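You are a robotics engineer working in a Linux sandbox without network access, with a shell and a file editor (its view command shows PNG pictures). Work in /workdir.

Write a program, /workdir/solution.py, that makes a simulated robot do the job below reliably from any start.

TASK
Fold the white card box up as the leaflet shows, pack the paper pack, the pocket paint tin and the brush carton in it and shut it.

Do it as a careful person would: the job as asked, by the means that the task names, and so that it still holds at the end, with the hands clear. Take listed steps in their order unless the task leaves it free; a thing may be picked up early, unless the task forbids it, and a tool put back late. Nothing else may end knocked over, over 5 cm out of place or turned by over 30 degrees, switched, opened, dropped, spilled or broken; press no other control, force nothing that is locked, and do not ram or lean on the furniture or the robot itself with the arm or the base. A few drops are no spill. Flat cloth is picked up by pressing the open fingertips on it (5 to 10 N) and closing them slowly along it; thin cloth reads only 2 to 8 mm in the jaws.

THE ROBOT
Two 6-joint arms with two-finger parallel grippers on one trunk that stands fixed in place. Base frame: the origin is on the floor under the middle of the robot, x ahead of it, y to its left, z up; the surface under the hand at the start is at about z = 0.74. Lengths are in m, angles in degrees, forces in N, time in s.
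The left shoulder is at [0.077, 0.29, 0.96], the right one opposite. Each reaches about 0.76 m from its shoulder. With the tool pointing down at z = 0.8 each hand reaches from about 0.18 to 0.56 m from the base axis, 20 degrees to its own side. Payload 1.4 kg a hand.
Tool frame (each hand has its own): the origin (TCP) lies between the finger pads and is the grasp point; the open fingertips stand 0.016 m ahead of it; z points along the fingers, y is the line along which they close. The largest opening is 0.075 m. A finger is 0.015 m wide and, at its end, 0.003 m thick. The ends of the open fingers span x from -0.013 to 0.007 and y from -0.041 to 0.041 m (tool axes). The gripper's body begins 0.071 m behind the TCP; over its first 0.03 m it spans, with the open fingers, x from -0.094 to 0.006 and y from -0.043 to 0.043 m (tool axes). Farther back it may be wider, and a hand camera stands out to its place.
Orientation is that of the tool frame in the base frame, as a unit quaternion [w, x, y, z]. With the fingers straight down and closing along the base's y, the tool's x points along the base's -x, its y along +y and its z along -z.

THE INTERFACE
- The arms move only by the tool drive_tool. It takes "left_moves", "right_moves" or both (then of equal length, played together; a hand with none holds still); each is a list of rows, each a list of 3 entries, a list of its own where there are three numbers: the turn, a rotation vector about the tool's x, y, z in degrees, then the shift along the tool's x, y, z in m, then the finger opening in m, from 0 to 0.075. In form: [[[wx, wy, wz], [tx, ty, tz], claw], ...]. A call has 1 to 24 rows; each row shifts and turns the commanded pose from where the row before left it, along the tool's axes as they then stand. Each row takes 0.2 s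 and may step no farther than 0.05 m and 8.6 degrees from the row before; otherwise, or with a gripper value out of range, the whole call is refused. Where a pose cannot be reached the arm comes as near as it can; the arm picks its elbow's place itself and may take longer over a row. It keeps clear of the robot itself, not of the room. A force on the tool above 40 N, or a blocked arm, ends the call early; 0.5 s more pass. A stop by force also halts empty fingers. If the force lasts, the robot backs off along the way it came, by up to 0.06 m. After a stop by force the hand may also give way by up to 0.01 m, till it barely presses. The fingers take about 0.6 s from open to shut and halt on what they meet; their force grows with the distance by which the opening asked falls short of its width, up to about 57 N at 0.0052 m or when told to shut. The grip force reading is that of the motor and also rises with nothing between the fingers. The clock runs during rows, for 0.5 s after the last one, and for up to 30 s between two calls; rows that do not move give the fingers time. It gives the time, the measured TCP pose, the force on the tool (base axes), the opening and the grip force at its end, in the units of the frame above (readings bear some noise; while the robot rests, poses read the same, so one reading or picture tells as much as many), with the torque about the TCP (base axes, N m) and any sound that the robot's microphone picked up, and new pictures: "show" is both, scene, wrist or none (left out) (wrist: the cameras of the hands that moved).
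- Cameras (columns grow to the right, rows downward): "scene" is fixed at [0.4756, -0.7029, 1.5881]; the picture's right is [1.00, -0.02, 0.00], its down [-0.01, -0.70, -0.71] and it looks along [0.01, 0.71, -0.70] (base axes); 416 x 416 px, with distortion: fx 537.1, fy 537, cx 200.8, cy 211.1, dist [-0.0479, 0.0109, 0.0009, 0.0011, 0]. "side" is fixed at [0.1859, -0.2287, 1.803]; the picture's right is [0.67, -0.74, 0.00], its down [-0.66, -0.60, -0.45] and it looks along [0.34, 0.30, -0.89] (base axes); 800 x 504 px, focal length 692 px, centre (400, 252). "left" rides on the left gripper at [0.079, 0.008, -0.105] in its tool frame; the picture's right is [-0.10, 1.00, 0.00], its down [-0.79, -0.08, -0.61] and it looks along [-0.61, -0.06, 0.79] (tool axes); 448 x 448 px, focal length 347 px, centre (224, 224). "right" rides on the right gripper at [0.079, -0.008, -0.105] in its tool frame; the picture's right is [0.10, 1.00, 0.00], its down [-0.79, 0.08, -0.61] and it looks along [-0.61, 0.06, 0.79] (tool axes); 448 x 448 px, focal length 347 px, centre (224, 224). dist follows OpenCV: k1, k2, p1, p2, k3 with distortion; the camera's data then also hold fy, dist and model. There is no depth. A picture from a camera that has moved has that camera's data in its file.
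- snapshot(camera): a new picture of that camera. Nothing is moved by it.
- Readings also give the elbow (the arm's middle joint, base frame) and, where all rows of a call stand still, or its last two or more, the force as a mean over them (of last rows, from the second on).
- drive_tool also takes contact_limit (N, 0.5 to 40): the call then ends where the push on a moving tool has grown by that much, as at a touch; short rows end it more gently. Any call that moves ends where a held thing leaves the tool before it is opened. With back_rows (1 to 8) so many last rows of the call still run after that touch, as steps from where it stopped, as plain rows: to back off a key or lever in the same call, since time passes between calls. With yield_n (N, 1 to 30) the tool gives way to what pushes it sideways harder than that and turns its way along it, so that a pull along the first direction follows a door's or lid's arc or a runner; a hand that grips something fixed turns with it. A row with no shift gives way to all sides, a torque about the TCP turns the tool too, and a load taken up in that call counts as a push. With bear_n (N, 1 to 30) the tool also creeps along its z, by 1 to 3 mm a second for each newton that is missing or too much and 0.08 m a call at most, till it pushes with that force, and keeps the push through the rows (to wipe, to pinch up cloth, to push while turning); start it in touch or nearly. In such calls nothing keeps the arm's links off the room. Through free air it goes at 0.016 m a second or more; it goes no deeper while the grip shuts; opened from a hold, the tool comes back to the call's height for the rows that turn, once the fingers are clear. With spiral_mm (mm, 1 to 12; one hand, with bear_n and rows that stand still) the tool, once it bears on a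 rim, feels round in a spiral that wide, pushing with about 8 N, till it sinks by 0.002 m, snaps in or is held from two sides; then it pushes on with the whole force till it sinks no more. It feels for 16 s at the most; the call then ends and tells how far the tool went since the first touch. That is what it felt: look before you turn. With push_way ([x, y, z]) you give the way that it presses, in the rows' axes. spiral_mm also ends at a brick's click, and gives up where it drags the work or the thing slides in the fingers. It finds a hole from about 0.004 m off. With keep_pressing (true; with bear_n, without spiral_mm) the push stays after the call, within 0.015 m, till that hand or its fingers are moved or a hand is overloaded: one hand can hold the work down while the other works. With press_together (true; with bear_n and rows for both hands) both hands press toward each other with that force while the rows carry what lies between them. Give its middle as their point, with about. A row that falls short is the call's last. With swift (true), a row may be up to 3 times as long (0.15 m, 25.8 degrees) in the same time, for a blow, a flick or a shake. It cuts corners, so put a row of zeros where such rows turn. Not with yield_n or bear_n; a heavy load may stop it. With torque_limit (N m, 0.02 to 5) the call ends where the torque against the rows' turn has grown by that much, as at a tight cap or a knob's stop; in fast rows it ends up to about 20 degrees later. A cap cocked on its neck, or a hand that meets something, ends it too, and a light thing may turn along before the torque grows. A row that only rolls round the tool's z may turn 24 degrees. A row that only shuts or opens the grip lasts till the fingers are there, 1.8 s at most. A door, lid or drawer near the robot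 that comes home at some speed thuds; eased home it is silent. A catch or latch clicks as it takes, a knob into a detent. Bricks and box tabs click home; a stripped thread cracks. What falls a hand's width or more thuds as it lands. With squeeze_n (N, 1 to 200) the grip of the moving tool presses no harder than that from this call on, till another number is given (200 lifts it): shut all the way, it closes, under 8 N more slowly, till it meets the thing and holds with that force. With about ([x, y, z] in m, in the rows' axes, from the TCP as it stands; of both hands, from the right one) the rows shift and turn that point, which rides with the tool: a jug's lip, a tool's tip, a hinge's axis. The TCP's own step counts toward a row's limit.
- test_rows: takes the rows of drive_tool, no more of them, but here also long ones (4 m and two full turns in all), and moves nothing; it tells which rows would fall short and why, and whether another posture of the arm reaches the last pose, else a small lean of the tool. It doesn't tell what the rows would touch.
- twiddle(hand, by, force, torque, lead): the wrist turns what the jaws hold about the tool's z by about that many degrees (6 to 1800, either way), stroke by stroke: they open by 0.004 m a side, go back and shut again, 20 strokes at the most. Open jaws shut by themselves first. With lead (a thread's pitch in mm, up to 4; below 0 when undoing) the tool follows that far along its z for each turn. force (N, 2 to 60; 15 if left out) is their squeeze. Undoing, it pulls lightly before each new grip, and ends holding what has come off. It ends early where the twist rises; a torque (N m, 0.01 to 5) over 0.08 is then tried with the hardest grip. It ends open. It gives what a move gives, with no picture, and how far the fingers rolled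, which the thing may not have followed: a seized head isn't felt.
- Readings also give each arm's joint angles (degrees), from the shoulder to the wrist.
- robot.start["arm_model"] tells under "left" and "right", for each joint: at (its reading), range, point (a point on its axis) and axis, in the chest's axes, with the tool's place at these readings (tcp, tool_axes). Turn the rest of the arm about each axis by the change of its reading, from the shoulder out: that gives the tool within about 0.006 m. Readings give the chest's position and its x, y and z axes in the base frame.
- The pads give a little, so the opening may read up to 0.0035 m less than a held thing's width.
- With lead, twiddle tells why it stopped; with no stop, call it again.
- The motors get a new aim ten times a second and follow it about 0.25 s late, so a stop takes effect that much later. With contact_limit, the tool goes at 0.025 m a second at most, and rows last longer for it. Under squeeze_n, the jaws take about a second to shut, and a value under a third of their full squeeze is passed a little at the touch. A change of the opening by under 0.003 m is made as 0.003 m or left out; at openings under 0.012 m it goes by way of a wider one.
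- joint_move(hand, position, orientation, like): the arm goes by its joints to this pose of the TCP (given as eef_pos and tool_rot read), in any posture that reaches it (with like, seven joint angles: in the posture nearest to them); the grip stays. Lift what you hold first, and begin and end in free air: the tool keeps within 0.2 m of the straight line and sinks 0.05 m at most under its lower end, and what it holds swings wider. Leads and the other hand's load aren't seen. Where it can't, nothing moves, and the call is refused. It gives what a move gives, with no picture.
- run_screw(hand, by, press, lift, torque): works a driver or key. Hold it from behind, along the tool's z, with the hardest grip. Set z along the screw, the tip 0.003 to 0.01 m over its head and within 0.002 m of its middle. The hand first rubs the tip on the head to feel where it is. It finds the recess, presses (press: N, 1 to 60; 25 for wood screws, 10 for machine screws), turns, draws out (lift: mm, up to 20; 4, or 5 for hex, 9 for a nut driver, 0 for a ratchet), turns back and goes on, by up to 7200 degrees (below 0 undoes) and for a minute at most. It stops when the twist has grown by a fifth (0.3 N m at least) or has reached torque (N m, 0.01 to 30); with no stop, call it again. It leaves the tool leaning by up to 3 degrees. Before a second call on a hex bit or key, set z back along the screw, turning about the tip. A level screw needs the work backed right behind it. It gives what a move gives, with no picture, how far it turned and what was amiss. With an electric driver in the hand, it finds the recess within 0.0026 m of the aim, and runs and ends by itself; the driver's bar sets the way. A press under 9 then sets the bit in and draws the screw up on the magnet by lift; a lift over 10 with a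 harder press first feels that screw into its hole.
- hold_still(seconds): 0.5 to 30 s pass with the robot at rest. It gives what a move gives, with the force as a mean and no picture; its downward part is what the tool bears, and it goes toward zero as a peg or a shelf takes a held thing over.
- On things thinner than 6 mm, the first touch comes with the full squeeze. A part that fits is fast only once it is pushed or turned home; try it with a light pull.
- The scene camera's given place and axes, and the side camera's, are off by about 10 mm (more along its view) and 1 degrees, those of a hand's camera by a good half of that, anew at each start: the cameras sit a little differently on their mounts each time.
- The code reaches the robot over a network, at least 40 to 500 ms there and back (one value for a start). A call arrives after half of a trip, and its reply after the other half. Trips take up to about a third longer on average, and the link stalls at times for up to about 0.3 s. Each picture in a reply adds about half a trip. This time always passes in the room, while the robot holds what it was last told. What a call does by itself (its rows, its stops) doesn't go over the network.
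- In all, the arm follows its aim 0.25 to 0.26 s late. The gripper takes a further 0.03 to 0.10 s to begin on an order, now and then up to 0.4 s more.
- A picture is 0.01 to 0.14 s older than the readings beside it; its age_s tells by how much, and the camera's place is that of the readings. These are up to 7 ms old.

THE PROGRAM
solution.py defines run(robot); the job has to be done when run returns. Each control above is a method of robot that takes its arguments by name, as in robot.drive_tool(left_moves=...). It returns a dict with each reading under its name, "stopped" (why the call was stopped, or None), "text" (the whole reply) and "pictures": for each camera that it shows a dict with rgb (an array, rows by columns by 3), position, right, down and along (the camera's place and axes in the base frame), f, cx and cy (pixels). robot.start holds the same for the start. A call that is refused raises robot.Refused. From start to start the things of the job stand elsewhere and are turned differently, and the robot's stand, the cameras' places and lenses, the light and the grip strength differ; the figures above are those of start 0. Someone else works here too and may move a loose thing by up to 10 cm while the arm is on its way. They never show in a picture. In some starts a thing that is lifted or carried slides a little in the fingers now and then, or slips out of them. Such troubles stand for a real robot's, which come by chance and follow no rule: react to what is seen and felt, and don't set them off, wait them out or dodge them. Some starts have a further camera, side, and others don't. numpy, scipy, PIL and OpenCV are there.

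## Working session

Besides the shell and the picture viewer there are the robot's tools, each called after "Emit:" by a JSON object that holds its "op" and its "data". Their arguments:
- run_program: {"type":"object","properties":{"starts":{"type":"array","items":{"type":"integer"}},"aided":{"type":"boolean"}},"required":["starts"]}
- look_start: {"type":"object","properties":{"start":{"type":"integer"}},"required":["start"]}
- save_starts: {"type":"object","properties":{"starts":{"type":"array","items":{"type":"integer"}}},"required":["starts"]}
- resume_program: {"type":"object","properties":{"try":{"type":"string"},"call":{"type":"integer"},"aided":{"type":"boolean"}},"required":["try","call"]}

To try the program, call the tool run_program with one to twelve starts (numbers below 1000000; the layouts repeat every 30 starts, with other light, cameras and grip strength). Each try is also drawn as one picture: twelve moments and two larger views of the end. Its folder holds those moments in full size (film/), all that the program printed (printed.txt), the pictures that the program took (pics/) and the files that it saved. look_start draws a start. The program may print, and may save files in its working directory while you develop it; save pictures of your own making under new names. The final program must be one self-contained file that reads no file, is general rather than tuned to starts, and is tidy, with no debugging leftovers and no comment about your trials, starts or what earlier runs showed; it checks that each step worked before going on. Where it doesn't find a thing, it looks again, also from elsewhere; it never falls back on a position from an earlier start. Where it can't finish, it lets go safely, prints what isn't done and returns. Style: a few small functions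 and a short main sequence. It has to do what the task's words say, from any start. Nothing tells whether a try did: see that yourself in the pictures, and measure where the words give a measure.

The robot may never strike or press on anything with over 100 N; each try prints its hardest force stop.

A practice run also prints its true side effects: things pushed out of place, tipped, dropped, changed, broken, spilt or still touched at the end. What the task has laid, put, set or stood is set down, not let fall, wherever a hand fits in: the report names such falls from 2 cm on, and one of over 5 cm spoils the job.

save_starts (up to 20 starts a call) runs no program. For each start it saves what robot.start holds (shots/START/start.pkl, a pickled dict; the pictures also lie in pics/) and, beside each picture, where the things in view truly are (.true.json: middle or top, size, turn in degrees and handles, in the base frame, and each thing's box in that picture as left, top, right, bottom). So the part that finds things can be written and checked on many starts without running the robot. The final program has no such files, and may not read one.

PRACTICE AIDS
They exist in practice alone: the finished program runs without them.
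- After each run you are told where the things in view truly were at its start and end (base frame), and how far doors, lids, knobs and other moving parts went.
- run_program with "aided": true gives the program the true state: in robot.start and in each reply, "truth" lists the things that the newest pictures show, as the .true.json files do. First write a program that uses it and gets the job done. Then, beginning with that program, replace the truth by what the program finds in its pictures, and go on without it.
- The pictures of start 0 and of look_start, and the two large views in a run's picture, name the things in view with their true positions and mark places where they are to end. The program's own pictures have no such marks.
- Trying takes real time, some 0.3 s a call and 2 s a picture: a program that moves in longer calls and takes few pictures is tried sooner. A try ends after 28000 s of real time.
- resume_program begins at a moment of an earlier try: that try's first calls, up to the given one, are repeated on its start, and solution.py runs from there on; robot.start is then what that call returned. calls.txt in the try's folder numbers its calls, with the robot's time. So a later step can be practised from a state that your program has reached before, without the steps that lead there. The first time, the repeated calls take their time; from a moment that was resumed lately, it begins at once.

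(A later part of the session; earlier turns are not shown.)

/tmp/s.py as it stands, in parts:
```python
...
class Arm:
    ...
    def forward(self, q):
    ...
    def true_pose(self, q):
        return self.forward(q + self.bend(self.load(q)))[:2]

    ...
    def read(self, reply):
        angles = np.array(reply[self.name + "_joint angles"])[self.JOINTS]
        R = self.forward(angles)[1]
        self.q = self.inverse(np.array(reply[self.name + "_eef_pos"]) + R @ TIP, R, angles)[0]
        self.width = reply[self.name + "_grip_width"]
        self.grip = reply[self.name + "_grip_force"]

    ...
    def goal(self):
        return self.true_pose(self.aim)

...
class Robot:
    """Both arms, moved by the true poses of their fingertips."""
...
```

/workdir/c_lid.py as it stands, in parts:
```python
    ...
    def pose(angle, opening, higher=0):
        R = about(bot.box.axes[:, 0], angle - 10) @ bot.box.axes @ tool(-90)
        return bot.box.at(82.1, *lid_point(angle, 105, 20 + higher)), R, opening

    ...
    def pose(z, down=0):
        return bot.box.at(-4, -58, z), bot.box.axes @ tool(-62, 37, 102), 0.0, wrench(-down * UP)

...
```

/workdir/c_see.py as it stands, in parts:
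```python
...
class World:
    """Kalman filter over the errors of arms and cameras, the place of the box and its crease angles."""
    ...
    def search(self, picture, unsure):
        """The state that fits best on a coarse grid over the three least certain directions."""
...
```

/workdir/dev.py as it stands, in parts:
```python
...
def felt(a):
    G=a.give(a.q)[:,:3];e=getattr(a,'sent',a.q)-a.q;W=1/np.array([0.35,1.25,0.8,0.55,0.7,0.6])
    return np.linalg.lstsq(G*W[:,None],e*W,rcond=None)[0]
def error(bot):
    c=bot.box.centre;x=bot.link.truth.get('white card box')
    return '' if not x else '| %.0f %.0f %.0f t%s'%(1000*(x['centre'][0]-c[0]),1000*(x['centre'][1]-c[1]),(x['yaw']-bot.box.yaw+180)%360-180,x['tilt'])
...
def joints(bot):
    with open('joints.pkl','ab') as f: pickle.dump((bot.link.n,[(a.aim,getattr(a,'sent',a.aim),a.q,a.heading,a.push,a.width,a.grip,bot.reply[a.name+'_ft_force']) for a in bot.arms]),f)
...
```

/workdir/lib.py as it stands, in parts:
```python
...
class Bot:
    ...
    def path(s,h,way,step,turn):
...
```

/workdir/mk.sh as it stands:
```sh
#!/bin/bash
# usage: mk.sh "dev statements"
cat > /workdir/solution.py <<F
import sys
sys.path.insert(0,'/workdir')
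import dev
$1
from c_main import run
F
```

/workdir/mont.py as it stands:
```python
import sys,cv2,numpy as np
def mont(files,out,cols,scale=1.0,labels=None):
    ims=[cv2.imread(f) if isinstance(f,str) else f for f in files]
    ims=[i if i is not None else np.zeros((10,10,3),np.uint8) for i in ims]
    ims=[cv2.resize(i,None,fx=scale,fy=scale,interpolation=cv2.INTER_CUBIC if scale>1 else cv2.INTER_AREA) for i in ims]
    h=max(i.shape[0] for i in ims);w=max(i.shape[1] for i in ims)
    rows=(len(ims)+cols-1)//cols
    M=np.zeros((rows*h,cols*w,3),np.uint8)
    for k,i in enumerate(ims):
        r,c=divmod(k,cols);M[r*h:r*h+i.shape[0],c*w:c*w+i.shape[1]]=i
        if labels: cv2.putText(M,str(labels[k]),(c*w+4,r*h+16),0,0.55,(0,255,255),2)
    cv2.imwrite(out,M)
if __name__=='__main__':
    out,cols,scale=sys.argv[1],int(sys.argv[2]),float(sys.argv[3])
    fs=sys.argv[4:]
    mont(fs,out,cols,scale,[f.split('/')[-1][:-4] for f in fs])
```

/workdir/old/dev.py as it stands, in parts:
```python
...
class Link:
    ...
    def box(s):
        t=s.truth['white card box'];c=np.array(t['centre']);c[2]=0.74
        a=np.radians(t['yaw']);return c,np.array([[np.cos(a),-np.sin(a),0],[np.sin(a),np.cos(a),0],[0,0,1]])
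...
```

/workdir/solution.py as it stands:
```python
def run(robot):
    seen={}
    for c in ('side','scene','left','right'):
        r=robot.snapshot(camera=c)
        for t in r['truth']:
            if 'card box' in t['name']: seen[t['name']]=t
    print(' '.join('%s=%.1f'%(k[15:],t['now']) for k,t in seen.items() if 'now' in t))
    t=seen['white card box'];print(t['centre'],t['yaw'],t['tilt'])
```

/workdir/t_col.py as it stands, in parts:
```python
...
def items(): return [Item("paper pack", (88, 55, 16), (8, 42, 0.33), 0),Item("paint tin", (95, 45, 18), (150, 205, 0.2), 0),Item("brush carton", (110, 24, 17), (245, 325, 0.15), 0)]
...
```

Emit:
{"op": "resume_program", "data": {"try": "142_start330", "call": 608, "aided": true}}

```text
start 330: the program ran to its end; ended at 1166 s after 4 calls; force stops 0; side effects: kit box lid is still touched; kit box flap is still touched; picture: runs/144_start330/film.png
truly, at the start (base frame, m): white card box middle [0.475, 0.132, 0.741], turned 18.0 degrees; paper pack middle [0.602, -0.117, 0.748], turned 167.0 degrees; white card box inside top [0.474, 0.134, 0.743], turned 18.0 degrees; pocket paint tin middle [0.498, -0.129, 0.749], turned -110.0 degrees; brush carton middle [0.69, -0.189, 0.748], turned 177.0 degrees; white card box left back ear middle [0.337, 0.193, 0.741], turned to 0.0 degrees (shut 90.0, open 0.0); white card box left side middle [0.368, 0.097, 0.741], turned to 0.0 degrees (shut 90.0, open 0.0); white card box back wall middle [0.443, 0.229, 0.741], turned to -0.0 degrees (shut 90.0, open 0.0); white card box left lid wing middle [0.316, 0.292, 0.741], turned to 0.0 degrees (shut 90.0, open 0.0); white card box lid middle [0.413, 0.32, 0.741], turned to -0.0 degrees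 (shut 90.0, open 0.0); white card box left front ear middle [0.401, 0.0, 0.741], turned to -0.0 degrees (shut 90.0, open 0.0); white card box front wall middle [0.506, 0.035, 0.741], turned to -0.0 degrees (shut 90.0, open 0.0); white card box right back ear middle [0.549, 0.263, 0.741], turned to 0.0 degrees (shut 90.0, open 0.0); white card box right side middle [0.581, 0.167, 0.741], turned to -0.0 degrees (shut 90.0, open 0.0); white card box wall top middle [0.515, 0.008, 0.741], turned to -0.0 degrees (shut 90.0, open 0.0); white card box inner wall middle [0.524, -0.018, 0.741], turned to -0.0 degrees (shut 90.0, open 0.0)
truly, at the end (base frame, m): white card box middle [0.415, 0.14, 0.741], turned 3.0 degrees; paper pack middle [0.388, 0.176, 0.751], turned -177.0 degrees; pocket paint tin middle [0.394, 0.115, 0.752], turned -177.0 degrees; brush carton middle [0.463, 0.151, 0.751], turned 93.0 degrees; white card box front wall middle [0.419, 0.064, 0.767], turned to 89.5 degrees (shut 90.0, open 0.0); white card box wall top middle [0.419, 0.067, 0.792], turned to 84.0 degrees (shut 90.0, open 0.0); white card box inner wall middle [0.418, 0.071, 0.768], turned to 95.2 degrees (shut 90.0, open 0.0); white card box lid middle [0.412, 0.181, 0.843], turned to 57.2 degrees (shut 90.0, open 0.0); white card box lid flap middle [0.416, 0.117, 0.882], turned to 87.8 degrees (shut 90.0, open 0.0); white card box right lid wing middle [0.495, 0.17, 0.832], turned to 89.9 degrees (shut 90.0, open 0.0); white card box left lid wing middle [0.333, 0.161, 0.832], turned to 94.2 degrees (shut 90.0, open 0.0); white card box left side middle [0.328, 0.136, 0.767], turned to 89.0 degrees (shut 90.0, open 0.0); white card box back wall middle [0.41, 0.223, 0.766], turned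 to 75.3 degrees (shut 90.0, open 0.0); white card box right back ear middle [0.47, 0.215, 0.767], turned to 94.6 degrees (shut 90.0, open 0.0); white card box right side middle [0.501, 0.145, 0.767], turned to 89.1 degrees (shut 90.0, open 0.0); white card box left back ear middle [0.352, 0.21, 0.767], turned to 91.3 degrees (shut 90.0, open 0.0)
truly, parts that move: white card box left back ear turns from 90 (shut) to 0 (open) degrees: 0 at the start, 0 to 91.5 on the way, 91.3 at the end; white card box left side turns from 90 (shut) to 0 (open) degrees: 0 at the start, 0 to 89 on the way, 89 at the end; white card box back wall turns from 90 (shut) to 0 (open) degrees: -0 at the start, -0 to 89.7 on the way, 75.3 at the end; white card box left lid wing turns from 90 (shut) to 0 (open) degrees: 0 at the start, 0 to 94.2 on the way, 94.2 at the end; white card box lid turns from 90 (shut) to 0 (open) degrees: -0 at the start, -0 to 57.3 on the way, 57.2 at the end; white card box left front ear turns from 90 (shut) to 0 (open) degrees: -0 at the start, -0 to -0 on the way, -0 at the end; white card box front wall turns from 90 (shut) to 0 (open) degrees: -0 at the start, -0 to 89.5 on the way, 89.5 at the end; white card box right back ear turns from 90 (shut) to 0 (open) degrees: 0 at the start, 0 to 95.1 on the way, 94.6 at the end
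front wall=89.5 wall top=84.0 inner wall=95.2 lid=57.2 lid flap=87.8 right lid wing=89.9 left lid wing=94.2 left side=89.0 back wall=75.3 right back ear=94.7 right side=89.1 left back ear=91.3
[0.415, 0.14, 0.741] 3.0 0
```

```bash
cd /workdir && sed -n 150,338p c_arm.py
```

```text
        """Balls (x, y, z, radius) that cover the arm."""
        tip, R, points, _ = self.forward(self.q + self.bend(self.load(self.q)))
        hand = [tip + R @ p for p in ([0, 0, -0.13], [0.08, 0, -0.12], [-0.065, 0, -0.1], [0, 0, -0.015])]
        rods = [(points[1], points[2], 0.05), (points[2], points[3], 0.05), (points[3], points[4], 0.055),
                (points[4], hand[0], 0.05), (hand[0], hand[1], 0.035), (hand[0], hand[2], 0.05),
                (hand[2], hand[3], 0.012 + self.width / 2)]
        return np.array([[*p, radius] for a, b, radius in rods for p in np.linspace(a, b, 6)])

    def solve(self, tip, R, near, lever=0.2):
        q, miss = self.inverse(tip, R, near + self.error[:6], lever)
        return q - self.bend(self.load(q)), miss

    def posture(self, tip, R, exact=True):
        """Joint angles for a fingertip pose, or None if it is out of reach; unless exact, the hand may turn a little less."""
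        out = tip - 0.2 * R[:, 2] - self.points[0]
        seed = np.array([np.degrees(np.arctan2(out[1], out[0])) * self.axes[0, 2], 45, 90, 45, 90, 0.0])
        S = self.forward(seed)[1]
        seed[5] = np.clip(np.degrees(rotvec(S.T @ R) @ S.T @ self.forward(seed)[3][5]), -110, 110)
        q, miss = self.solve(tip, R, seed)
        if exact:
            return q if miss < 0.0005 and np.all((q > self.low + 2) & (q < self.high - 2)) else None
        q, miss = self.solve(tip, R, q, 0.02)
        return np.clip(q, self.low + 1, self.high - 1) if miss < 0.003 else None

    def read(self, reply):
        angles = np.array(reply[self.name + "_joint angles"])[self.JOINTS]
        R = self.forward(angles)[1]
        self.q = self.inverse(np.array(reply[self.name + "_eef_pos"]) + R @ TIP, R, angles)[0]
        self.width = reply[self.name + "_grip_width"]
        self.grip = reply[self.name + "_grip_force"]

    @property
    def pose(self):
        return self.true_pose(self.q)

    @property
    def goal(self):
        return self.true_pose(self.aim)

    def track(self, waypoints, step, swing):
        """Joint angles, openings and pushes along straight lines through (tip, orientation, opening, push)."""
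        (p, R), opening, push, q, out = self.goal, self.opening, self.push, self.aim, []
        for waypoint in waypoints:
            p1, R1, opening, push1 = (old if new is None else new for old, new in
                                      zip((p, R, opening, push), (*waypoint, None, None, None, None)))
            twist = rotvec(R.T @ R1)
            degrees = np.degrees(np.linalg.norm(twist)) + np.linalg.norm(self.give(q) @ (push1 - push))
            count = max(1, int(np.ceil(max(np.linalg.norm(p1 - p) / step, degrees / swing) - 1e-3)))
            for share in np.arange(1, count + 1) / count:
                pose = p + (p1 - p) * share, R @ turn(twist * share)
                q, miss = self.solve(*pose, q)
                if miss > 0.001:
                    q, miss = self.solve(*pose, q, 0.02)
                    dev.say('at limit', self.name, np.round(q), round(miss, 4))
                    if miss > 0.008:
                        raise Failed(f"the {self.name} hand does not reach there")
                out.append((q, opening, push + (push1 - push) * share))
            p, R, push = p1, R1, np.array(push1, float)
        return out

    def give(self, q):
        """Degrees that each joint gives per unit of force and torque that the fingertips exert."""
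        tip, _, points, axes = self.forward(q)
        return np.degrees(np.c_[cross(axes, tip - points), axes] / self.STIFFNESS[:, None])

    def compliance(self):
        """Metres that the fingertips give per newton."""
        tip, _, points, axes = self.forward(self.q)
        levers = cross(axes, tip - points)
        return levers.T @ (levers / self.STIFFNESS[:, None])

    def row(self, q, opening, push):
        """The next row toward joint angles q; each joint is led by its friction lag and by what it gives."""
        self.heading = np.where(np.abs(q - self.aim) > 0.04, np.sign(q - self.aim), self.heading)
        lag = self.LAG + [0, self.DRAG * abs(self.load(q)[0]), 0, 0, 0, 0]
        self.sent = np.clip(q + lag * self.heading + self.give(q) @ push, self.low + 0.3, self.high - 0.3)
        p1, R1 = self.forward(self.sent)[:2]
        p, R = self.command
        twist, shift = np.degrees(rotvec(R.T @ R1)), R.T @ (p1 - R1 @ TIP - p + R @ TIP)
        twist *= min(1.0, 8.5 / (np.linalg.norm(twist) + 1e-9))
        shift *= min(1.0, 0.049 / (np.linalg.norm(shift) + 1e-9))
        R1 = R @ turn(np.radians(twist))
        self.command = (p - R @ TIP + R @ shift + R1 @ TIP, R1)
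        self.aim, self.opening, self.push = q, float(np.clip(opening, 0.0, OPEN)), push
        return [twist.tolist(), shift.tolist(), self.opening]


def eased(q0, track):
    """The track with its last rows slowed down, so that the arm does not overshoot."""
    q1 = track[-1][0]
    q0 = track[-2][0] if len(track) > 1 else q0
    size = np.abs(q1 - q0).max()
    shares = [0.6, 0.9] if size > 2.0 else [0.75] if size > 0.8 else []
    return track[:-1] + [(q0 + share * (q1 - q0), *track[-1][1:]) for share in shares] + track[-1:]


class Robot:
    """Both arms, moved by the true poses of their fingertips."""

    def __init__(self, link):
        self.link = link
        self.left, self.right = Arm(link.start, "left"), Arm(link.start, "right")
        self.arms = (self.left, self.right)
        self.reply, self.clicks = link.start, 0

    def take(self, reply):
        self.reply = reply
        self.clicks += "".join(re.findall(r"heard:.*", reply["text"])).count("click")
        for arm in self.arms:
            arm.read(reply)
        dev.joints(self)

    def play(self, tracks, holding=False, **options):
        """Send the tracks; False if the robot stopped or held an arm back. Card may slip out unless holding."""
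        first, count = 0, max(map(len, tracks.values()))
        while first < count:
            last = min(first + 24, count)
            rows = {arm.name + "_moves": [arm.row(*track[min(k, len(track) - 1)]) for k in range(first, last)]
                    for arm, track in tracks.items()}
            self.take(self.link.drive_tool(**rows, **options))
            stop, first = self.reply["stopped"] or "", last
            if not stop and "out of reach" not in self.reply["text"]:
                continue
            for arm in self.arms if stop else tracks:
                arm.adrift = True
                if stop:
                    arm.command, arm.heading = arm.forward(arm.q)[:2], np.zeros(6)
            pressing = {arm: [(arm.aim, arm.opening, arm.push)] * 3 for arm in self.arms
                        if arm not in tracks and arm.push.any()}
            if "left the tool" in stop and not holding:
                done = last - len(next(iter(rows.values()))) + int(re.search(r"row (\d+)", stop)[1])
                rest = {arm: [track[min(done, len(track)) - 1]] * 2 + track[done:] for arm, track in tracks.items()}
                return self.play({**rest, **pressing}, **options)
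            for arm in tracks:
                arm.aim, arm.push = arm.q, FREE
            if stop and pressing:
                self.play(pressing)
            return False
        return True

    def follow(self, paths, step=0.03, swing=6.0, **options):
        return self.play({arm: eased(arm.aim, arm.track(path, step, swing)) for arm, path in paths.items()}, **options)

    def move(self, arm, tip=None, R=None, opening=None, push=None, **options):
        return self.follow({arm: [(tip, R, opening, push)]}, **options)

    def guide(self, arm, path, spare=(3, 8), near=0.003, tries=3):
        """Follow a path, adding some force (across, upright) while the fingertips lag; gives their last miss."""
        extra, limit = np.zeros(3), np.array(spare)[[0, 0, 1]]
        for tip, R, opening, push in path:
            for _ in range(tries):
                if not self.move(arm, tip, R, opening, push + wrench(extra), step=0.008, swing=4):
                    return np.inf
                miss = tip - arm.pose[0]
                extra = np.clip(extra + 0.6 * np.linalg.solve(arm.compliance(), miss), -limit, limit)
                if np.linalg.norm(miss) < near:
                    break
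            dev.status(self, 'miss %.0f %.0f' % (1000 * miss[1], 1000 * miss[2]), [arm])
        return np.linalg.norm(miss)

    def retreat(self, arm, path):
        """Follow a path out of contact, going on with its last pose if the robot stops."""
        for _ in range(4):
            if self.follow({arm: path}, squeeze_n=200):
                return
            path = [(arm.goal[0] + 0.015 * UP, None, path[0][2]), path[-1]]
        raise Failed(f"the {arm.name} hand does not come free")

    def anchor(self, arm):
        """Give the arm an absolute aim again if a stop has left its command uncertain."""
        if not arm.adrift:
            return
        tip, R = arm.forward(arm.aim)[:2]
        with contextlib.suppress(self.link.Refused):
            self.take(self.link.joint_move(hand=arm.name, position=(tip - R @ TIP).tolist(),
                                           orientation=np.roll(Rotation.from_matrix(R).as_quat(), 1).tolist(),
                                           like=np.insert(arm.aim, 2, 0).tolist()))
            arm.command, arm.adrift = (tip, R), bool(self.reply["stopped"])

    def swing(self, arm, q, opening=None):
        """Go straight through the joint angles, in free air."""
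        self.anchor(arm)
        path = np.linspace(arm.aim, q, 12)
        poses = [arm.forward(step)[:2] for step in path]
        count = 1 + int(11 * max(max(np.linalg.norm(b[0] - a[0]) / 0.04, np.linalg.norm(rotvec(a[1].T @ b[1])) / 0.125)
                                 for a, b in zip(poses, poses[1:])))
        opening = arm.opening if opening is None else opening
        steps = np.linspace(arm.aim, q, count + 1)[1:]
        return self.play({arm: eased(arm.aim, [(step, opening, FREE) for step in steps])})
```

```bash
cd /workdir && cat > t_trace4.py <<'F'
import c_main,c_lid,dev
from c_lid import *
orig=Robot.play
def full(bot):
    L=bot.link;c=L.truth['white card box']
    a=bot.left;p=1000*bot.box.axes.T@(a.pose[0]-bot.box.centre);g=1000*bot.box.axes.T@(a.goal[0]-bot.box.centre)
    print(L.n,'l',p.round(),'aim',g.round(),'F',(bot.box.axes.T@dev.felt(a)).round(),'g%.0f'%(1000*a.width),*['%s%s %.0f'%(k,'' if L.seen[k]>=L.n-1 else '?',L.truth[k]['now']) for k in('back','lid','flap','LW','RW','LB','RB') if k in L.truth],dev.error(bot))
def shot(self,tracks,**k):
    if not getattr(self,'tracing',0) or self.left not in tracks: return orig(self,tracks,**k)
    n=max(map(len,tracks.values()));S=getattr(dev,'STEP',24)
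    for i in range(0,n,S):
        ok=orig(self,{a:t[i:i+S] or t[-1:] for a,t in tracks.items()},**k)
        self.link.snapshot(camera='scene');self.link.snapshot(camera='side');full(self)
        if not ok: return ok
    return True
Robot.play=shot
u=c_lid.tip_lid
def tip(bot): bot.tracing=1;u(bot)
c_lid.tip_lid=tip
la=c_lid.lid_angle
def stop(box,p):
    la(box,p);raise SystemExit
if not getattr(dev,'GO',0): c_lid.lid_angle=stop
F
./mk.sh "dev.RESUME=('142_start330',585);dev.UNTIL='shut';dev.STEP=4;import t_trace4"; python3 -c "
import cv2
im=cv2.imread('runs/142_start330/pics/670_right.png')[0:200,200:448]
cv2.imwrite('/tmp/a.png',cv2.resize(im,None,fx=4,fy=4,interpolation=cv2.INTER_CUBIC))"
```

```text
(no output)
```

Emit:
{"op": "resume_program", "data": {"try": "142_start330", "call": 585, "aided": true}}

```text
start 330: the program ran to its end; ended at 1184 s after 57 calls; force stops 0; side effects: kit box lid is still touched; picture: runs/145_start330/film.png
truly, at the start (base frame, m): white card box middle [0.475, 0.132, 0.741], turned 18.0 degrees; paper pack middle [0.602, -0.117, 0.748], turned 167.0 degrees; white card box inside top [0.474, 0.134, 0.743], turned 18.0 degrees; pocket paint tin middle [0.498, -0.129, 0.749], turned -110.0 degrees; brush carton middle [0.69, -0.189, 0.748], turned 177.0 degrees; white card box left back ear middle [0.337, 0.193, 0.741], turned to 0.0 degrees (shut 90.0, open 0.0); white card box left side middle [0.368, 0.097, 0.741], turned to 0.0 degrees (shut 90.0, open 0.0); white card box back wall middle [0.443, 0.229, 0.741], turned to -0.0 degrees (shut 90.0, open 0.0); white card box left lid wing middle [0.316, 0.292, 0.741], turned to 0.0 degrees (shut 90.0, open 0.0); white card box lid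 middle [0.413, 0.32, 0.741], turned to -0.0 degrees (shut 90.0, open 0.0); white card box left front ear middle [0.401, 0.0, 0.741], turned to -0.0 degrees (shut 90.0, open 0.0); white card box front wall middle [0.506, 0.035, 0.741], turned to -0.0 degrees (shut 90.0, open 0.0); white card box right back ear middle [0.549, 0.263, 0.741], turned to 0.0 degrees (shut 90.0, open 0.0); white card box right side middle [0.581, 0.167, 0.741], turned to -0.0 degrees (shut 90.0, open 0.0); white card box wall top middle [0.515, 0.008, 0.741], turned to -0.0 degrees (shut 90.0, open 0.0); white card box inner wall middle [0.524, -0.018, 0.741], turned to -0.0 degrees (shut 90.0, open 0.0)
truly, at the end (base frame, m): white card box middle [0.408, 0.145, 0.741], turned -1.0 degrees; pocket paint tin middle [0.387, 0.121, 0.752], turned 180.0 degrees; brush carton middle [0.457, 0.152, 0.751], turned 89.0 degrees; white card box back wall middle [0.409, 0.221, 0.767], turned to 90.5 degrees (shut 90.0, open 0.0); white card box lid middle [0.408, 0.158, 0.826], turned to 61.0 degrees (shut 90.0, open 0.0); white card box right back ear middle [0.468, 0.215, 0.767], turned to 94.5 degrees (shut 90.0, open 0.0); white card box lid flap middle [0.408, 0.078, 0.849], turned to 58.8 degrees (shut 90.0, open 0.0); white card box left back ear middle [0.35, 0.219, 0.767], turned to 90.1 degrees (shut 90.0, open 0.0); white card box wall top middle [0.408, 0.071, 0.792], turned to 84.4 degrees (shut 90.0, open 0.0); white card box right lid wing middle [0.491, 0.145, 0.81], turned to 89.5 degrees (shut 90.0, open 0.0); white card box right side middle [0.495, 0.144, 0.767], turned to 89.1 degrees (shut 90.0, open 0.0); white card box left lid wing middle [0.328, 0.147, 0.81], turned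 to 94.2 degrees (shut 90.0, open 0.0); white card box front wall middle [0.407, 0.068, 0.767], turned to 89.4 degrees (shut 90.0, open 0.0); white card box inner wall middle [0.408, 0.075, 0.768], turned to 94.7 degrees (shut 90.0, open 0.0); white card box left side middle [0.321, 0.146, 0.767], turned to 89.0 degrees (shut 90.0, open 0.0); leaflet middle [0.824, 0.252, 0.873], turned -74.0 degrees
truly, parts that move: white card box left back ear turns from 90 (shut) to 0 (open) degrees: 0 at the start, -4.5 to 160.5 on the way, 90.1 at the end; white card box left side turns from 90 (shut) to 0 (open) degrees: 0 at the start, 0 to 136.7 on the way, 89 at the end; white card box back wall turns from 90 (shut) to 0 (open) degrees: -0 at the start, -1.3 to 90.5 on the way, 90.5 at the end; white card box left lid wing turns from 90 (shut) to 0 (open) degrees: 0 at the start, 0 to 159.1 on the way, 94.2 at the end; white card box lid turns from 90 (shut) to 0 (open) degrees: -0 at the start, -0.9 to 61 on the way, 61 at the end; white card box left front ear turns from 90 (shut) to 0 (open) degrees: -0 at the start, -4.6 to 154.1 on the way, 89.6 at the end; white card box front wall turns from 90 (shut) to 0 (open) degrees: -0 at the start, -0.3 to 90.8 on the way, 89.4 at the end; white card box right back ear turns from 90 (shut) to 0 (open) degrees: 0 at the start, -12.9 to 165.7 on the way, 94.5 at the end
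```

```bash
cd /workdir && cat runs/145_start330/log.txt | cut -c1-200
```

```text
== shut the box t=1093 real=1100 saved at 585
590 see at 404 190 -2 [0.4 0.7] | 5 -7 -1 t0
592 clamp r(-58,-73,25)F(-0,0,-9)g9 LW=94 flap=59 | 6 -8 -1 t0
593 carried r(-55,-107,25)F(1,-2,-8)g9  | 4 -35 1 t3
596 see at 403 156 0 [0.6 0.5] | 4 -2 -1 t3
597 pinched l(81,233,21)F(0,-0,-5)g2  | 4 -3 -1 t3
598 lifted l(85,158,137)F(-1,-2,1)g2 lid=10 | 5 -7 -1 t3
605 corner l(18,38,177)F(-0,1,-4)g43 LB=90 flap=86 | 6 -10 -1 t1
      back? -1 lid 12 flap 86 LW 94 RW 90
610 l [ 17.  11. 163.] aim [ 20.  11. 167.] F [-0. -0. -4.] g43 back 90 lid 23 flap 90 LW 94 RW 90 LB? 90 RB? 94 | 5 -11 -1 t0
613 l [ 17. -14. 148.] aim [ 20. -14. 150.] F [ 0. -2. -4.] g50 back 90 lid 36 flap 79 LW 94 RW 90 LB? 90 RB? 94 | 5 -11 -1 t0
616 l [ 16. -24. 135.] aim [ 20. -33. 142.] F [ 1. -1.  3.] g75 back 90 lid 46 flap 59 LW 94 RW 90 LB? 90 RB? 94 | 5 -11 -1 t0
619 l [ 16. -26. 128.] aim [ 20. -27. 132.] F [1. 1. 0.] g75 back 90 lid 55 flap 59 LW 94 RW 90 LB? 90 RB? 94 | 5 -11 -1 t0
622 l [ 17.  -1. 113.] aim [ 20.  -2. 114.] F [ 1.  0. -1.] g75 back 90 lid 54 flap 59 LW 94 RW 90 LB? 90 RB 94 | 5 -11 -1 t0
625 l [ 16.  14. 100.] aim [ 20.  17. 105.] F [-0.  2. -0.] g75 back 90 lid 54 flap 59 LW 94 RW 90 LB? 90 RB 94 | 5 -11 -1 t0
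628 l [16. 41. 84.] aim [20. 40. 87.] F [ 1.  0. -0.] g75 back 90 lid 52 flap 59 LW 94 RW 90 LB 90 RB 94 | 5 -11 -1 t0
631 l [15. 62. 69.] aim [20. 62. 70.] F [ 1.  0. -1.] g75 back 90 lid 51 flap 59 LW 94 RW 90 LB 90 RB 94 | 5 -11 -1 t0
634 l [15. 64. 68.] aim [20. 64. 69.] F [ 1.  0. -2.] g75 back 90 lid 51 flap 59 LW 94 RW 90 LB 90 RB 94 | 5 -11 -1 t0
637 l [15. 56. 59.] aim [20. 57. 59.] F [ 1. -1. -1.] g60 back 90 lid 60 flap 59 LW? 94 RW 90 LB 90 RB 94 | 5 -11 -1 t0
640 l [15. 55. 57.] aim [20. 55. 59.] F [ 1. -1. -1.] g60 back 90 lid 61 flap 59 LW? 94 RW 90 LB 90 RB 94 | 5 -11 -1 t0
641 notch l(15,55,57)F(1,-1,-1)g60 r(9,-119,119)F(-2,-4,3)g0 back=90 flap=59 lid=61 | 5 -11 -1 t0
      back 90 lid 61 flap 59 LW 94 RW 90
saved at 641
   lid 152.0 1.4303122
```

View /tmp/a.png

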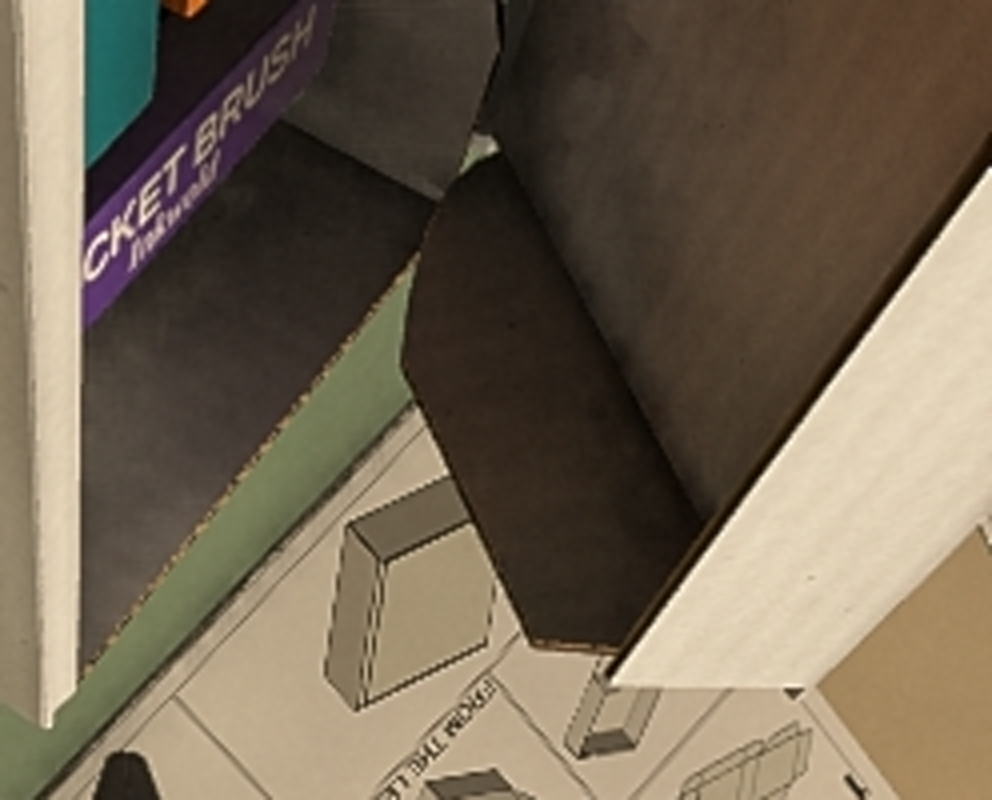

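```bash
cd /workdir && cat > jt.py <<'F'
import sys,pickle,glob,re,numpy as np
sys.path.insert(0,'/workdir')
import dev
from c_lid import *
def load(run):
    d='runs/'+run;log=open(d+'/log.txt').read()
    m=re.search(r'(\d+) notch',log)
    if not m: return
    n=int(m[1]);A,extra,I,truth,x,P=pickle.load(open(f'{d}/state_{n}.pkl','rb'))
    a=Arm.__new__(Arm);a.__dict__.update(A[0])
    J={}
    with open(d+'/joints.pkl','rb') as f:
        while True:
            try: k,v=pickle.load(f);J[k]=v
            except EOFError: break
    return n,a,J,x[World.PLACE]
if __name__=='__main__':
  for run in sys.argv[1:]:
   for d in sorted(glob.glob('runs/'+run+'*')):
    r=load(d[5:])
    if not r: continue
    n,a,J,pl=r;B=yaw(pl[2]);c=np.r_[pl[:2]/1000,TABLE];s=d[5:]
    for k in (n-4,n-3,n-2):
        aim,sent,q,_,_,w,g,_=J[k][0]
        p,R=a.true_pose(q);p=1000*B.T@(p-c);y=B.T@R[:,1]
        p2,R2=a.true_pose(aim);p2=1000*B.T@(p2-c);y2=B.T@R2[:,1]
        s+=' | %3.0f %3.0f %3.0f lean %.0f (%.0f %.0f %.0f) w%.0f g%.0f'%(*p,np.degrees(np.arctan(-y[2]/y[1])),*p2[1:],np.degrees(np.arctan(-y2[2]/y2[1])),1000*w,g)
    print(s)
F
python3 jt.py 138 140 142
```

```text
138_start288 |  17  41 176 lean 42 (40 179 43) w43 g2 |  17  16 100 lean 33 (17 105 32) w75 g1 |  16  62  65 lean 33 (64 69 32) w75 g0
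138_start292 |  15  40 175 lean 42 (40 179 43) w43 g1 |  16  16  98 lean 33 (17 105 32) w75 g0 |  15  64  65 lean 32 (64 69 32) w75 g0
138_start293 |  17  42 176 lean 42 (40 179 43) w43 g1 |  30  -3 134 lean 40 (17 105 32) w75 g0 |  35  20 131 lean 46 (64 69 32) w75 g0
138_start295 |  19  41 177 lean 42 (40 179 43) w43 g1 |  19  15 100 lean 33 (17 105 32) w75 g0 |  19  65  67 lean 32 (64 69 32) w75 g1
138_start296 |  16  42 175 lean 42 (40 179 43) w43 g0 |  14  16 100 lean 33 (17 105 32) w75 g0 |  15  65  66 lean 32 (64 69 32) w75 g0
138_start297 |  19  43 177 lean 42 (40 179 43) w43 g1 |  19  17 100 lean 33 (17 105 32) w75 g0 |  17  66  67 lean 32 (64 69 32) w75 g0
138_start298 |  17  40 176 lean 42 (40 179 43) w43 g1 |  18  15 101 lean 33 (17 105 32) w75 g0 |  18  63  67 lean 32 (64 69 32) w75 g1
138_start299 |  17  40 177 lean 42 (40 179 43) w43 g0 |  15  15 100 lean 33 (17 105 32) w75 g0 |  14  63  67 lean 32 (64 69 32) w75 g0
138_start300 |  17  39 175 lean 42 (40 179 43) w43 g1 |  15  13  99 lean 33 (17 105 32) w75 g1 |  14  62  66 lean 32 (64 69 32) w75 g0
138_start301 |  17  40 175 lean 42 (40 179 43) w43 g1 |  16  14 101 lean 32 (17 105 32) w75 g0 |  15  62  67 lean 32 (64 69 32) w75 g0
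138_start302 |  16  41 175 lean 42 (40 179 43) w43 g1 |  16  16  98 lean 33 (17 105 32) w75 g0 |  15  63  66 lean 32 (64 69 32) w75 g1
140_start293 |  18  41 177 lean 42 (40 179 43) w43 g1 |  18  15 103 lean 33 (17 105 32) w75 g0 |  17  64  69 lean 32 (64 69 32) w75 g0
140_start294 |  15  41 174 lean 42 (40 179 43) w43 g1 |  14  15  98 lean 33 (17 105 32) w75 g0 |  13  64  66 lean 32 (64 69 32) w75 g0
140_start297 |  19  39 175 lean 43 (40 179 43) w43 g1 |  18  14  99 lean 33 (17 105 32) w75 g0 |  17  62  65 lean 32 (64 69 32) w75 g0
140_start303 |  16  39 176 lean 42 (40 179 43) w43 g1 |  14  14  99 lean 33 (17 105 32) w75 g0 |  13  62  65 lean 32 (64 69 32) w75 g0
140_start304 |  17  40 176 lean 42 (40 179 43) w43 g1 |  15  14 100 lean 33 (17 105 32) w75 g0 |  15  62  68 lean 32 (64 69 32) w75 g0
140_start305 |  16  40 176 lean 42 (40 179 43) w43 g1 |  17  15 101 lean 32 (17 105 32) w75 g0 |  15  63  66 lean 32 (64 69 32) w75 g0
140_start306 |  16  42 177 lean 42 (40 179 43) w43 g1 |  15  15  99 lean 33 (17 105 32) w75 g0 |  13  64  65 lean 32 (64 69 32) w75 g0
140_start307 |  19  41 176 lean 42 (40 179 43) w43 g2 |  19  18 100 lean 33 (17 106 32) w75 g0 |  17  67  65 lean 32 (64 69 32) w75 g0
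140_start308 |  18  41 175 lean 42 (40 179 43) w43 g1 |  17  15 100 lean 33 (17 105 32) w75 g0 |  15  63  66 lean 32 (64 69 32) w75 g0
140_start309 |  18  40 175 lean 42 (40 179 43) w43 g1 |  18  15 102 lean 33 (17 105 32) w75 g0 |  16  66  66 lean 32 (64 69 32) w75 g0
140_start310 |  18  39 176 lean 42 (40 179 43) w43 g1 |  19  14 102 lean 33 (17 106 32) w75 g0 |  17  63  68 lean 32 (64 69 32) w75 g0
140_start311 |  20  37 177 lean 42 (40 179 43) w43 g0 |  19  12 101 lean 33 (17 105 32) w75 g1 |  19  60  68 lean 32 (64 69 32) w75 g0
142_start324 |  17  41 174 lean 42 (40 179 43) w43 g0 |  16  15  98 lean 33 (17 105 32) w75 g0 |  14  64  66 lean 32 (64 69 32) w75 g0
142_start325 |  17  41 174 lean 42 (40 179 43) w43 g1 |  17  17  97 lean 32 (17 105 32) w75 g0 |  16  65  66 lean 32 (64 69 32) w75 g1
142_start326 |  15  41 176 lean 42 (40 179 43) w43 g1 |  15  14 101 lean 33 (17 105 32) w75 g0 |  14  63  67 lean 32 (64 69 32) w75 g0
142_start327 |  18  41 176 lean 42 (40 179 43) w43 g1 |  17  16 100 lean 33 (17 105 32) w75 g0 |  15  65  67 lean 32 (64 69 32) w75 g0
142_start328 |  17  41 177 lean 42 (40 179 43) w43 g0 |  17  14 101 lean 33 (17 105 32) w75 g0 |  15  62  67 lean 32 (64 69 32) w75 g0
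142_start329 |  15  39 174 lean 42 (40 179 43) w43 g2 |  15  14  97 lean 33 (17 105 32) w75 g0 |  16  64  64 lean 32 (64 69 32) w75 g0
142_start330 |  17  40 176 lean 42 (40 179 43) w43 g1 |  23   5 124 lean 35 (17 105 32) w75 g0 |  23  21 128 lean 45 (64 69 32) w75 g0
142_start331 |  19  39 177 lean 42 (40 179 43) w43 g1 |  20  15 101 lean 33 (17 105 32) w75 g0 |  18  64  67 lean 32 (64 69 32) w75 g0
142_start332 |  16  40 175 lean 42 (40 179 43) w43 g1 |  16  15 100 lean 33 (17 105 32) w75 g0 |  16  62  68 lean 32 (64 69 32) w75 g0
142_start333 |  17  42 176 lean 42 (40 179 43) w43 g1 |  16  16  99 lean 32 (17 105 32) w75 g0 |  15  64  66 lean 32 (64 69 32) w75 g0
142_start334 |  19  38 176 lean 42 (40 179 43) w43 g1 |  17  14  98 lean 33 (17 105 32) w75 g0 |  16  62  67 lean 32 (64 69 32) w75 g0
142_start335 |  18  40 176 lean 42 (40 179 43) w43 g1 |  18  15 102 lean 32 (17 105 32) w75 g0 |  15  63  67 lean 32 (64 69 32) w75 g0
```

```bash
cd /workdir && cat > mkstate.py <<'F'
"""mkstate.py run : make a state file for the moment before the left hand tips the lid"""
import sys,pickle
from jt import *
run=sys.argv[1];n,a,J,pl=load(run);k=n-4
A,extra,I,truth,x,P=pickle.load(open(f'runs/{run}/state_{n}.pkl','rb'))
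for d,j,op in zip(A,J[k],(0.043,0.0)):
    a=Arm.__new__(Arm);a.__dict__.update(d)
    d['aim'],d['sent'],d['q'],d['heading'],d['push'],d['width'],d['grip'],_=j
    d['command']=a.forward(j[1])[:2];d['opening']=op
pickle.dump((A,extra,I,truth,x,P),open(f'runs/{run}/state_{k}.pkl','wb'));print(k)
F
python3 mkstate.py 142_start330; python3 mkstate.py 138_start293
cat > t_tip.py <<'F'
import c_main,c_lid,dev,t_trace4
from c_lid import *
c_lid.raise_lid=lambda bot:None
f=Robot.follow
def follow(self,paths,*a,**k):
    if not hasattr(self,'skipped'): self.skipped=1;return True
    return f(self,paths,*a,**k)
Robot.follow=follow
F
sed -i 's/^    n=max(map(len,tracks.values()));S=getattr(dev,.STEP.,24)/    n=max(map(len,tracks.values()));i=0/; s/^    for i in range(0,n,S):/    while i<n:\n        S=dev.STEP.pop(0) if dev.STEP else 24;i+=S/; s/t\[i:i+S\] or/t[i-S:i] or/' t_trace4.py; cat t_trace4.py | sed -n 8,18p
./mk.sh "dev.RESUME=('142_start330',607);dev.UNTIL='shut';dev.STEP=[12,2,2,4,4];import t_tip"
```

```text
607
575
def shot(self,tracks,**k):
    if not getattr(self,'tracing',0) or self.left not in tracks: return orig(self,tracks,**k)
    n=max(map(len,tracks.values()));i=0
    while i<n:
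        S=dev.STEP.pop(0) if dev.STEP else 24;i+=S
        ok=orig(self,{a:t[i-S:i] or t[-1:] for a,t in tracks.items()},**k)
        self.link.snapshot(camera='scene');self.link.snapshot(camera='side');full(self)
        if not ok: return ok
    return True
Robot.play=shot
u=c_lid.tip_lid
```

Emit:
{"op": "resume_program", "data": {"try": "142_start330", "call": 607, "aided": true}}

```text
start 330: the program ran to its end; ended at 1178 s after 23 calls; force stops 0; side effects: kit box lid is still touched; kit box flap is still touched; kit brush does not stay where it was left; kit paints does not stay where it was left; kit box does not stay where it was left; kit paper does not stay where it was left; picture: runs/146_start330/film.png
truly, at the start (base frame, m): white card box middle [0.475, 0.132, 0.741], turned 18.0 degrees; paper pack middle [0.602, -0.117, 0.748], turned 167.0 degrees; white card box inside top [0.474, 0.134, 0.743], turned 18.0 degrees; pocket paint tin middle [0.498, -0.129, 0.749], turned -110.0 degrees; brush carton middle [0.69, -0.189, 0.748], turned 177.0 degrees; white card box left back ear middle [0.337, 0.193, 0.741], turned to 0.0 degrees (shut 90.0, open 0.0); white card box left side middle [0.368, 0.097, 0.741], turned to 0.0 degrees (shut 90.0, open 0.0); white card box back wall middle [0.443, 0.229, 0.741], turned to -0.0 degrees (shut 90.0, open 0.0); white card box left lid wing middle [0.316, 0.292, 0.741], turned to 0.0 degrees (shut 90.0, open 0.0); white card box lid middle [0.413, 0.32, 0.741], turned to -0.0 degrees (shut 90.0, open 0.0); white card box left front ear middle [0.401, 0.0, 0.741], turned to -0.0 degrees (shut 90.0, open 0.0); white card box front wall middle [0.506, 0.035, 0.741],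 turned to -0.0 degrees (shut 90.0, open 0.0); white card box right back ear middle [0.549, 0.263, 0.741], turned to 0.0 degrees (shut 90.0, open 0.0); white card box right side middle [0.581, 0.167, 0.741], turned to -0.0 degrees (shut 90.0, open 0.0); white card box wall top middle [0.515, 0.008, 0.741], turned to -0.0 degrees (shut 90.0, open 0.0); white card box inner wall middle [0.524, -0.018, 0.741], turned to -0.0 degrees (shut 90.0, open 0.0)
truly, at the end (base frame, m): white card box middle [0.418, 0.139, 0.751], turned 5.0 degrees; paper pack middle [0.391, 0.175, 0.756], turned -176.0 degrees; white card box inside top [0.418, 0.141, 0.752], turned 5.0 degrees; pocket paint tin middle [0.399, 0.115, 0.765], turned -175.0 degrees; brush carton middle [0.467, 0.152, 0.76], turned 94.0 degrees; white card box lid middle [0.414, 0.201, 0.848], turned to 57.3 degrees (shut 90.0, open 0.0); white card box lid flap middle [0.418, 0.149, 0.896], turned to 97.6 degrees (shut 90.0, open 0.0); white card box wall top middle [0.424, 0.073, 0.811], turned to 83.9 degrees (shut 90.0, open 0.0); white card box right lid wing middle [0.497, 0.19, 0.841], turned to 89.9 degrees (shut 90.0, open 0.0); white card box front wall middle [0.424, 0.067, 0.786], turned to 89.5 degrees (shut 90.0, open 0.0); white card box inner wall middle [0.424, 0.074, 0.786], turned to 95.2 degrees (shut 90.0, open 0.0); white card box left lid wing middle [0.334, 0.177, 0.841], turned to 93.6 degrees (shut 90.0, open 0.0); white card box back wall middle [0.412, 0.226, 0.764], turned to 70.7 degrees (shut 90.0, open 0.0); white card box right back ear middle [0.471, 0.221, 0.767], turned to 88.1 degrees (shut 90.0, open 0.0); white card box right side middle [0.505, 0.15, 0.776], turned to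 89.1 degrees (shut 90.0, open 0.0); white card box left back ear middle [0.354, 0.211, 0.767], turned to 88.1 degrees (shut 90.0, open 0.0)
truly, parts that move: white card box left back ear turns from 90 (shut) to 0 (open) degrees: 0 at the start, 0 to 91.4 on the way, 88.1 at the end; white card box left side turns from 90 (shut) to 0 (open) degrees: 0 at the start, 0 to 89 on the way, 89 at the end; white card box back wall turns from 90 (shut) to 0 (open) degrees: -0 at the start, -0 to 90.9 on the way, 70.7 at the end; white card box left lid wing turns from 90 (shut) to 0 (open) degrees: 0 at the start, 0 to 94.2 on the way, 93.6 at the end; white card box lid turns from 90 (shut) to 0 (open) degrees: -0 at the start, -0 to 57.4 on the way, 57.3 at the end; white card box left front ear turns from 90 (shut) to 0 (open) degrees: -0 at the start, -0 to -0 on the way, -0 at the end; white card box front wall turns from 90 (shut) to 0 (open) degrees: -0 at the start, -0 to 89.5 on the way, 89.5 at the end; white card box right back ear turns from 90 (shut) to 0 (open) degrees: 0 at the start, 0 to 99 on the way, 88.1 at the end
```

```bash
cd /workdir && cat runs/146_start330/log.txt | cut -c1-200
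```

```text
== shut the box t=1160 real=4 saved at 607
610 l [ 18. -16. 149.] aim [ 20. -33. 142.] F [ 2. -4.  2.] g75 back 91 lid 32 flap 66 LW 94 RW 90 RB 94 | 8 -14 -0 t0
613 l [ 22. -10. 157.] aim [ 20. -40. 141.] F [  5. -11.  -3.] g75 back 91 lid 25 flap 64 LW 94 RW 90 RB 98 | 13 -19 3 t0
616 l [ 22.  -5. 158.] aim [ 20. -27. 132.] F [  6. -11.  -6.] g75 back 91 lid 22 flap 64 LW 94 RW 90 RB 99 | 13 -19 3 t0
619 l [ 21.   7. 162.] aim [ 20.  -2. 114.] F [  8. -11. -12.] g75 back 91 lid 17 flap 64 LW 94 RW 90 RB 99 | 13 -20 3 t0
622 l [ 24.   5. 124.] aim [ 20.  17. 105.] F [ 1.  1. -6.] g75 back 75 lid 57 flap 88 LW 94 RW 90 LB 91 RB 95 | 12 -18 3 t0
625 l [ 24.  20. 128.] aim [20. 64. 69.] F [  3.   5. -15.] g75 back 73 lid 57 flap 84 LW 94 RW 90 LB 88 RB 88 | 13 -18 3 t2
628 l [ 24.  30. 132.] aim [20. 55. 59.] F [  7.  -4. -17.] g65 back 72 lid 57 flap 98 LW 94 RW 90 LB? 88 RB 88 | 16 -19 4 t8
629 notch l(24,30,132)F(7,-4,-17)g65 r(11,-119,120)F(-2,-4,4)g0 flap=98 lid=57 back=71 RB=88 LB=88 | 16 -20 5 t7
      back 71 lid 57 flap 98 LW 94 RW 90
saved at 629
   lid 161.5 0.42808437
```

```bash
cd /workdir && cat > crop.py <<'F'
"""crop.py run cam x y z half cols : crops of all pictures of a camera round a point"""
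import sys,glob,cv2,json,numpy as np
from mont import mont
run,cams=sys.argv[1:3];P=np.array(sys.argv[3:6],float);h=int(sys.argv[6]);A=[];L=[]
lo,hi=(int(sys.argv[8]),int(sys.argv[9])) if len(sys.argv)>8 else (0,99)
for cam in cams.split(','):
  for f in sorted(glob.glob(f'runs/{run}/pics/*_{cam}.png'),key=lambda f:int(f.split('/')[-1].split('_')[0]))[lo:hi]:
    im=cv2.imread(f);j=json.load(open(f[:-3]+'json'));p=P-j['position']
    z=p@j['along'];u=j['cx']+j['f']*(p@j['right'])/z;v=j['cy']+j['f']*(p@j['down'])/z
    s=int(2*h/1000*j['f']/z)
    A.append(cv2.resize(cv2.getRectSubPix(im,(s,s),(u,v)),(448,448),interpolation=cv2.INTER_CUBIC));L.append(f.split('/')[-1])
mont(A,'/tmp/a.png',int(sys.argv[7]),0.9,L)
F
ls runs/146_start330/pics | grep png | tail -22 | tr '\n' ' '; ls runs/146_start330/film; python3 crop.py 146_start330 side,scene 0.41 0.16 0.87 190 4 -7 -3
python3 - <<'F'
import pickle,numpy as np
np.set_printoptions(precision=1,suppress=True,linewidth=200)
with open('/workdir/runs/146_start330/joints.pkl','rb') as f:
    while True:
        try: k,v=pickle.load(f)
        except EOFError: break
        aim,sent,q,_,_,w,g,F=v[0];print(k,'q',q,'sent-q',sent-q,F,'right',v[1][1]-v[1][2],v[1][7])
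F
```

```text
669_scene.png 670_side.png 672_scene.png 673_side.png 675_scene.png 676_side.png 678_scene.png 679_side.png 681_scene.png 682_side.png 684_scene.png 685_side.png 687_scene.png 688_side.png 690_right.png 00_1156s.png
01_1163s.png
02_1163s.png
03_1164s.png
04_1166s.png
05_1168s.png
06_1168s.png
07_1170s.png
08_1173s.png
09_1175s.png
10_1175s.png
11_1178s.png
608 q [ 12.3  17.9 105.5  33.8  67.5  20.3] sent-q [-0.2  1.6  2.2 -4.3 -5.   1.3] [-0.1, 2.4, 10.2] right [ 0.5  1.3 -0.8  0.7  0.5  0.3] [-1.8, -1.3, 1.1]
611 q [  8.1  16.7 108.5  29.6  60.1  22. ] sent-q [ 1.1  5.9  3.7 -8.1 -7.6  1.3] [-5.8, 7.2, 25.4] right [ 0.5  1.3 -0.8  0.6  0.2  0.3] [-1.4, -2.3, 1.9]
614 q [  6.1  16.8 109.3  28.9  56.8  21.3] sent-q [ 1.1  6.6  3.8 -7.8 -5.  -1.5] [-7.1, 7.7, 28.6] right [ 0.4  1.3 -0.9  0.7 -0.1  0.3] [-2.4, -1.6, 2.1]
617 q [  1.9  17.5 110.4  28.2  49.9  19.2] sent-q [ 1.2  8.2  4.  -7.7  0.5 -4.2] [-7.7, 7.7, 32.3] right [ 0.4  1.3 -0.8  0.5 -0.2  0.3] [-1.8, -2.7, 3.1]
620 q [  4.9  21.7 110.2  25.8  56.1  14.3] sent-q [-0.7  3.2  2.1 -0.2  3.8 -2.3] [0.5, -1.9, 10.1] right [ 0.4  1.3 -0.8  0.5 -0.3  0.2] [-2.6, -1.8, 1.5]
623 q [ -1.4  24.4 110.8  25.   44.   10. ] sent-q [-1.8  5.8  3.2 -2.3 13.7 -6.2] [-3.6, -4.6, 23.0] right [ 0.4  1.3 -0.7  0.4 -0.2  0.3] [-1.5, -1.8, 1.0]
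626 q [ -5.2  26.1 111.4  24.4  36.7   8.7] sent-q [ 0.1  8.2  3.6 -6.  11.7 -3.6] [-8.4, 3.7, 30.8] right [ 0.4  1.3 -0.7  0.4 -0.3  0.3] [-1.7, -2.3, 1.7]
629 q [ -5.3  26.2 111.3  24.3  36.4   8.8] sent-q [ 0.2  8.   3.7 -5.8 12.  -3.7] [-7.2, 3.4, 30.9] right [-0.5 -1.3 -0.6  0.7 -0.8 -0.5] [-0.9, 0.2, -1.9]
```

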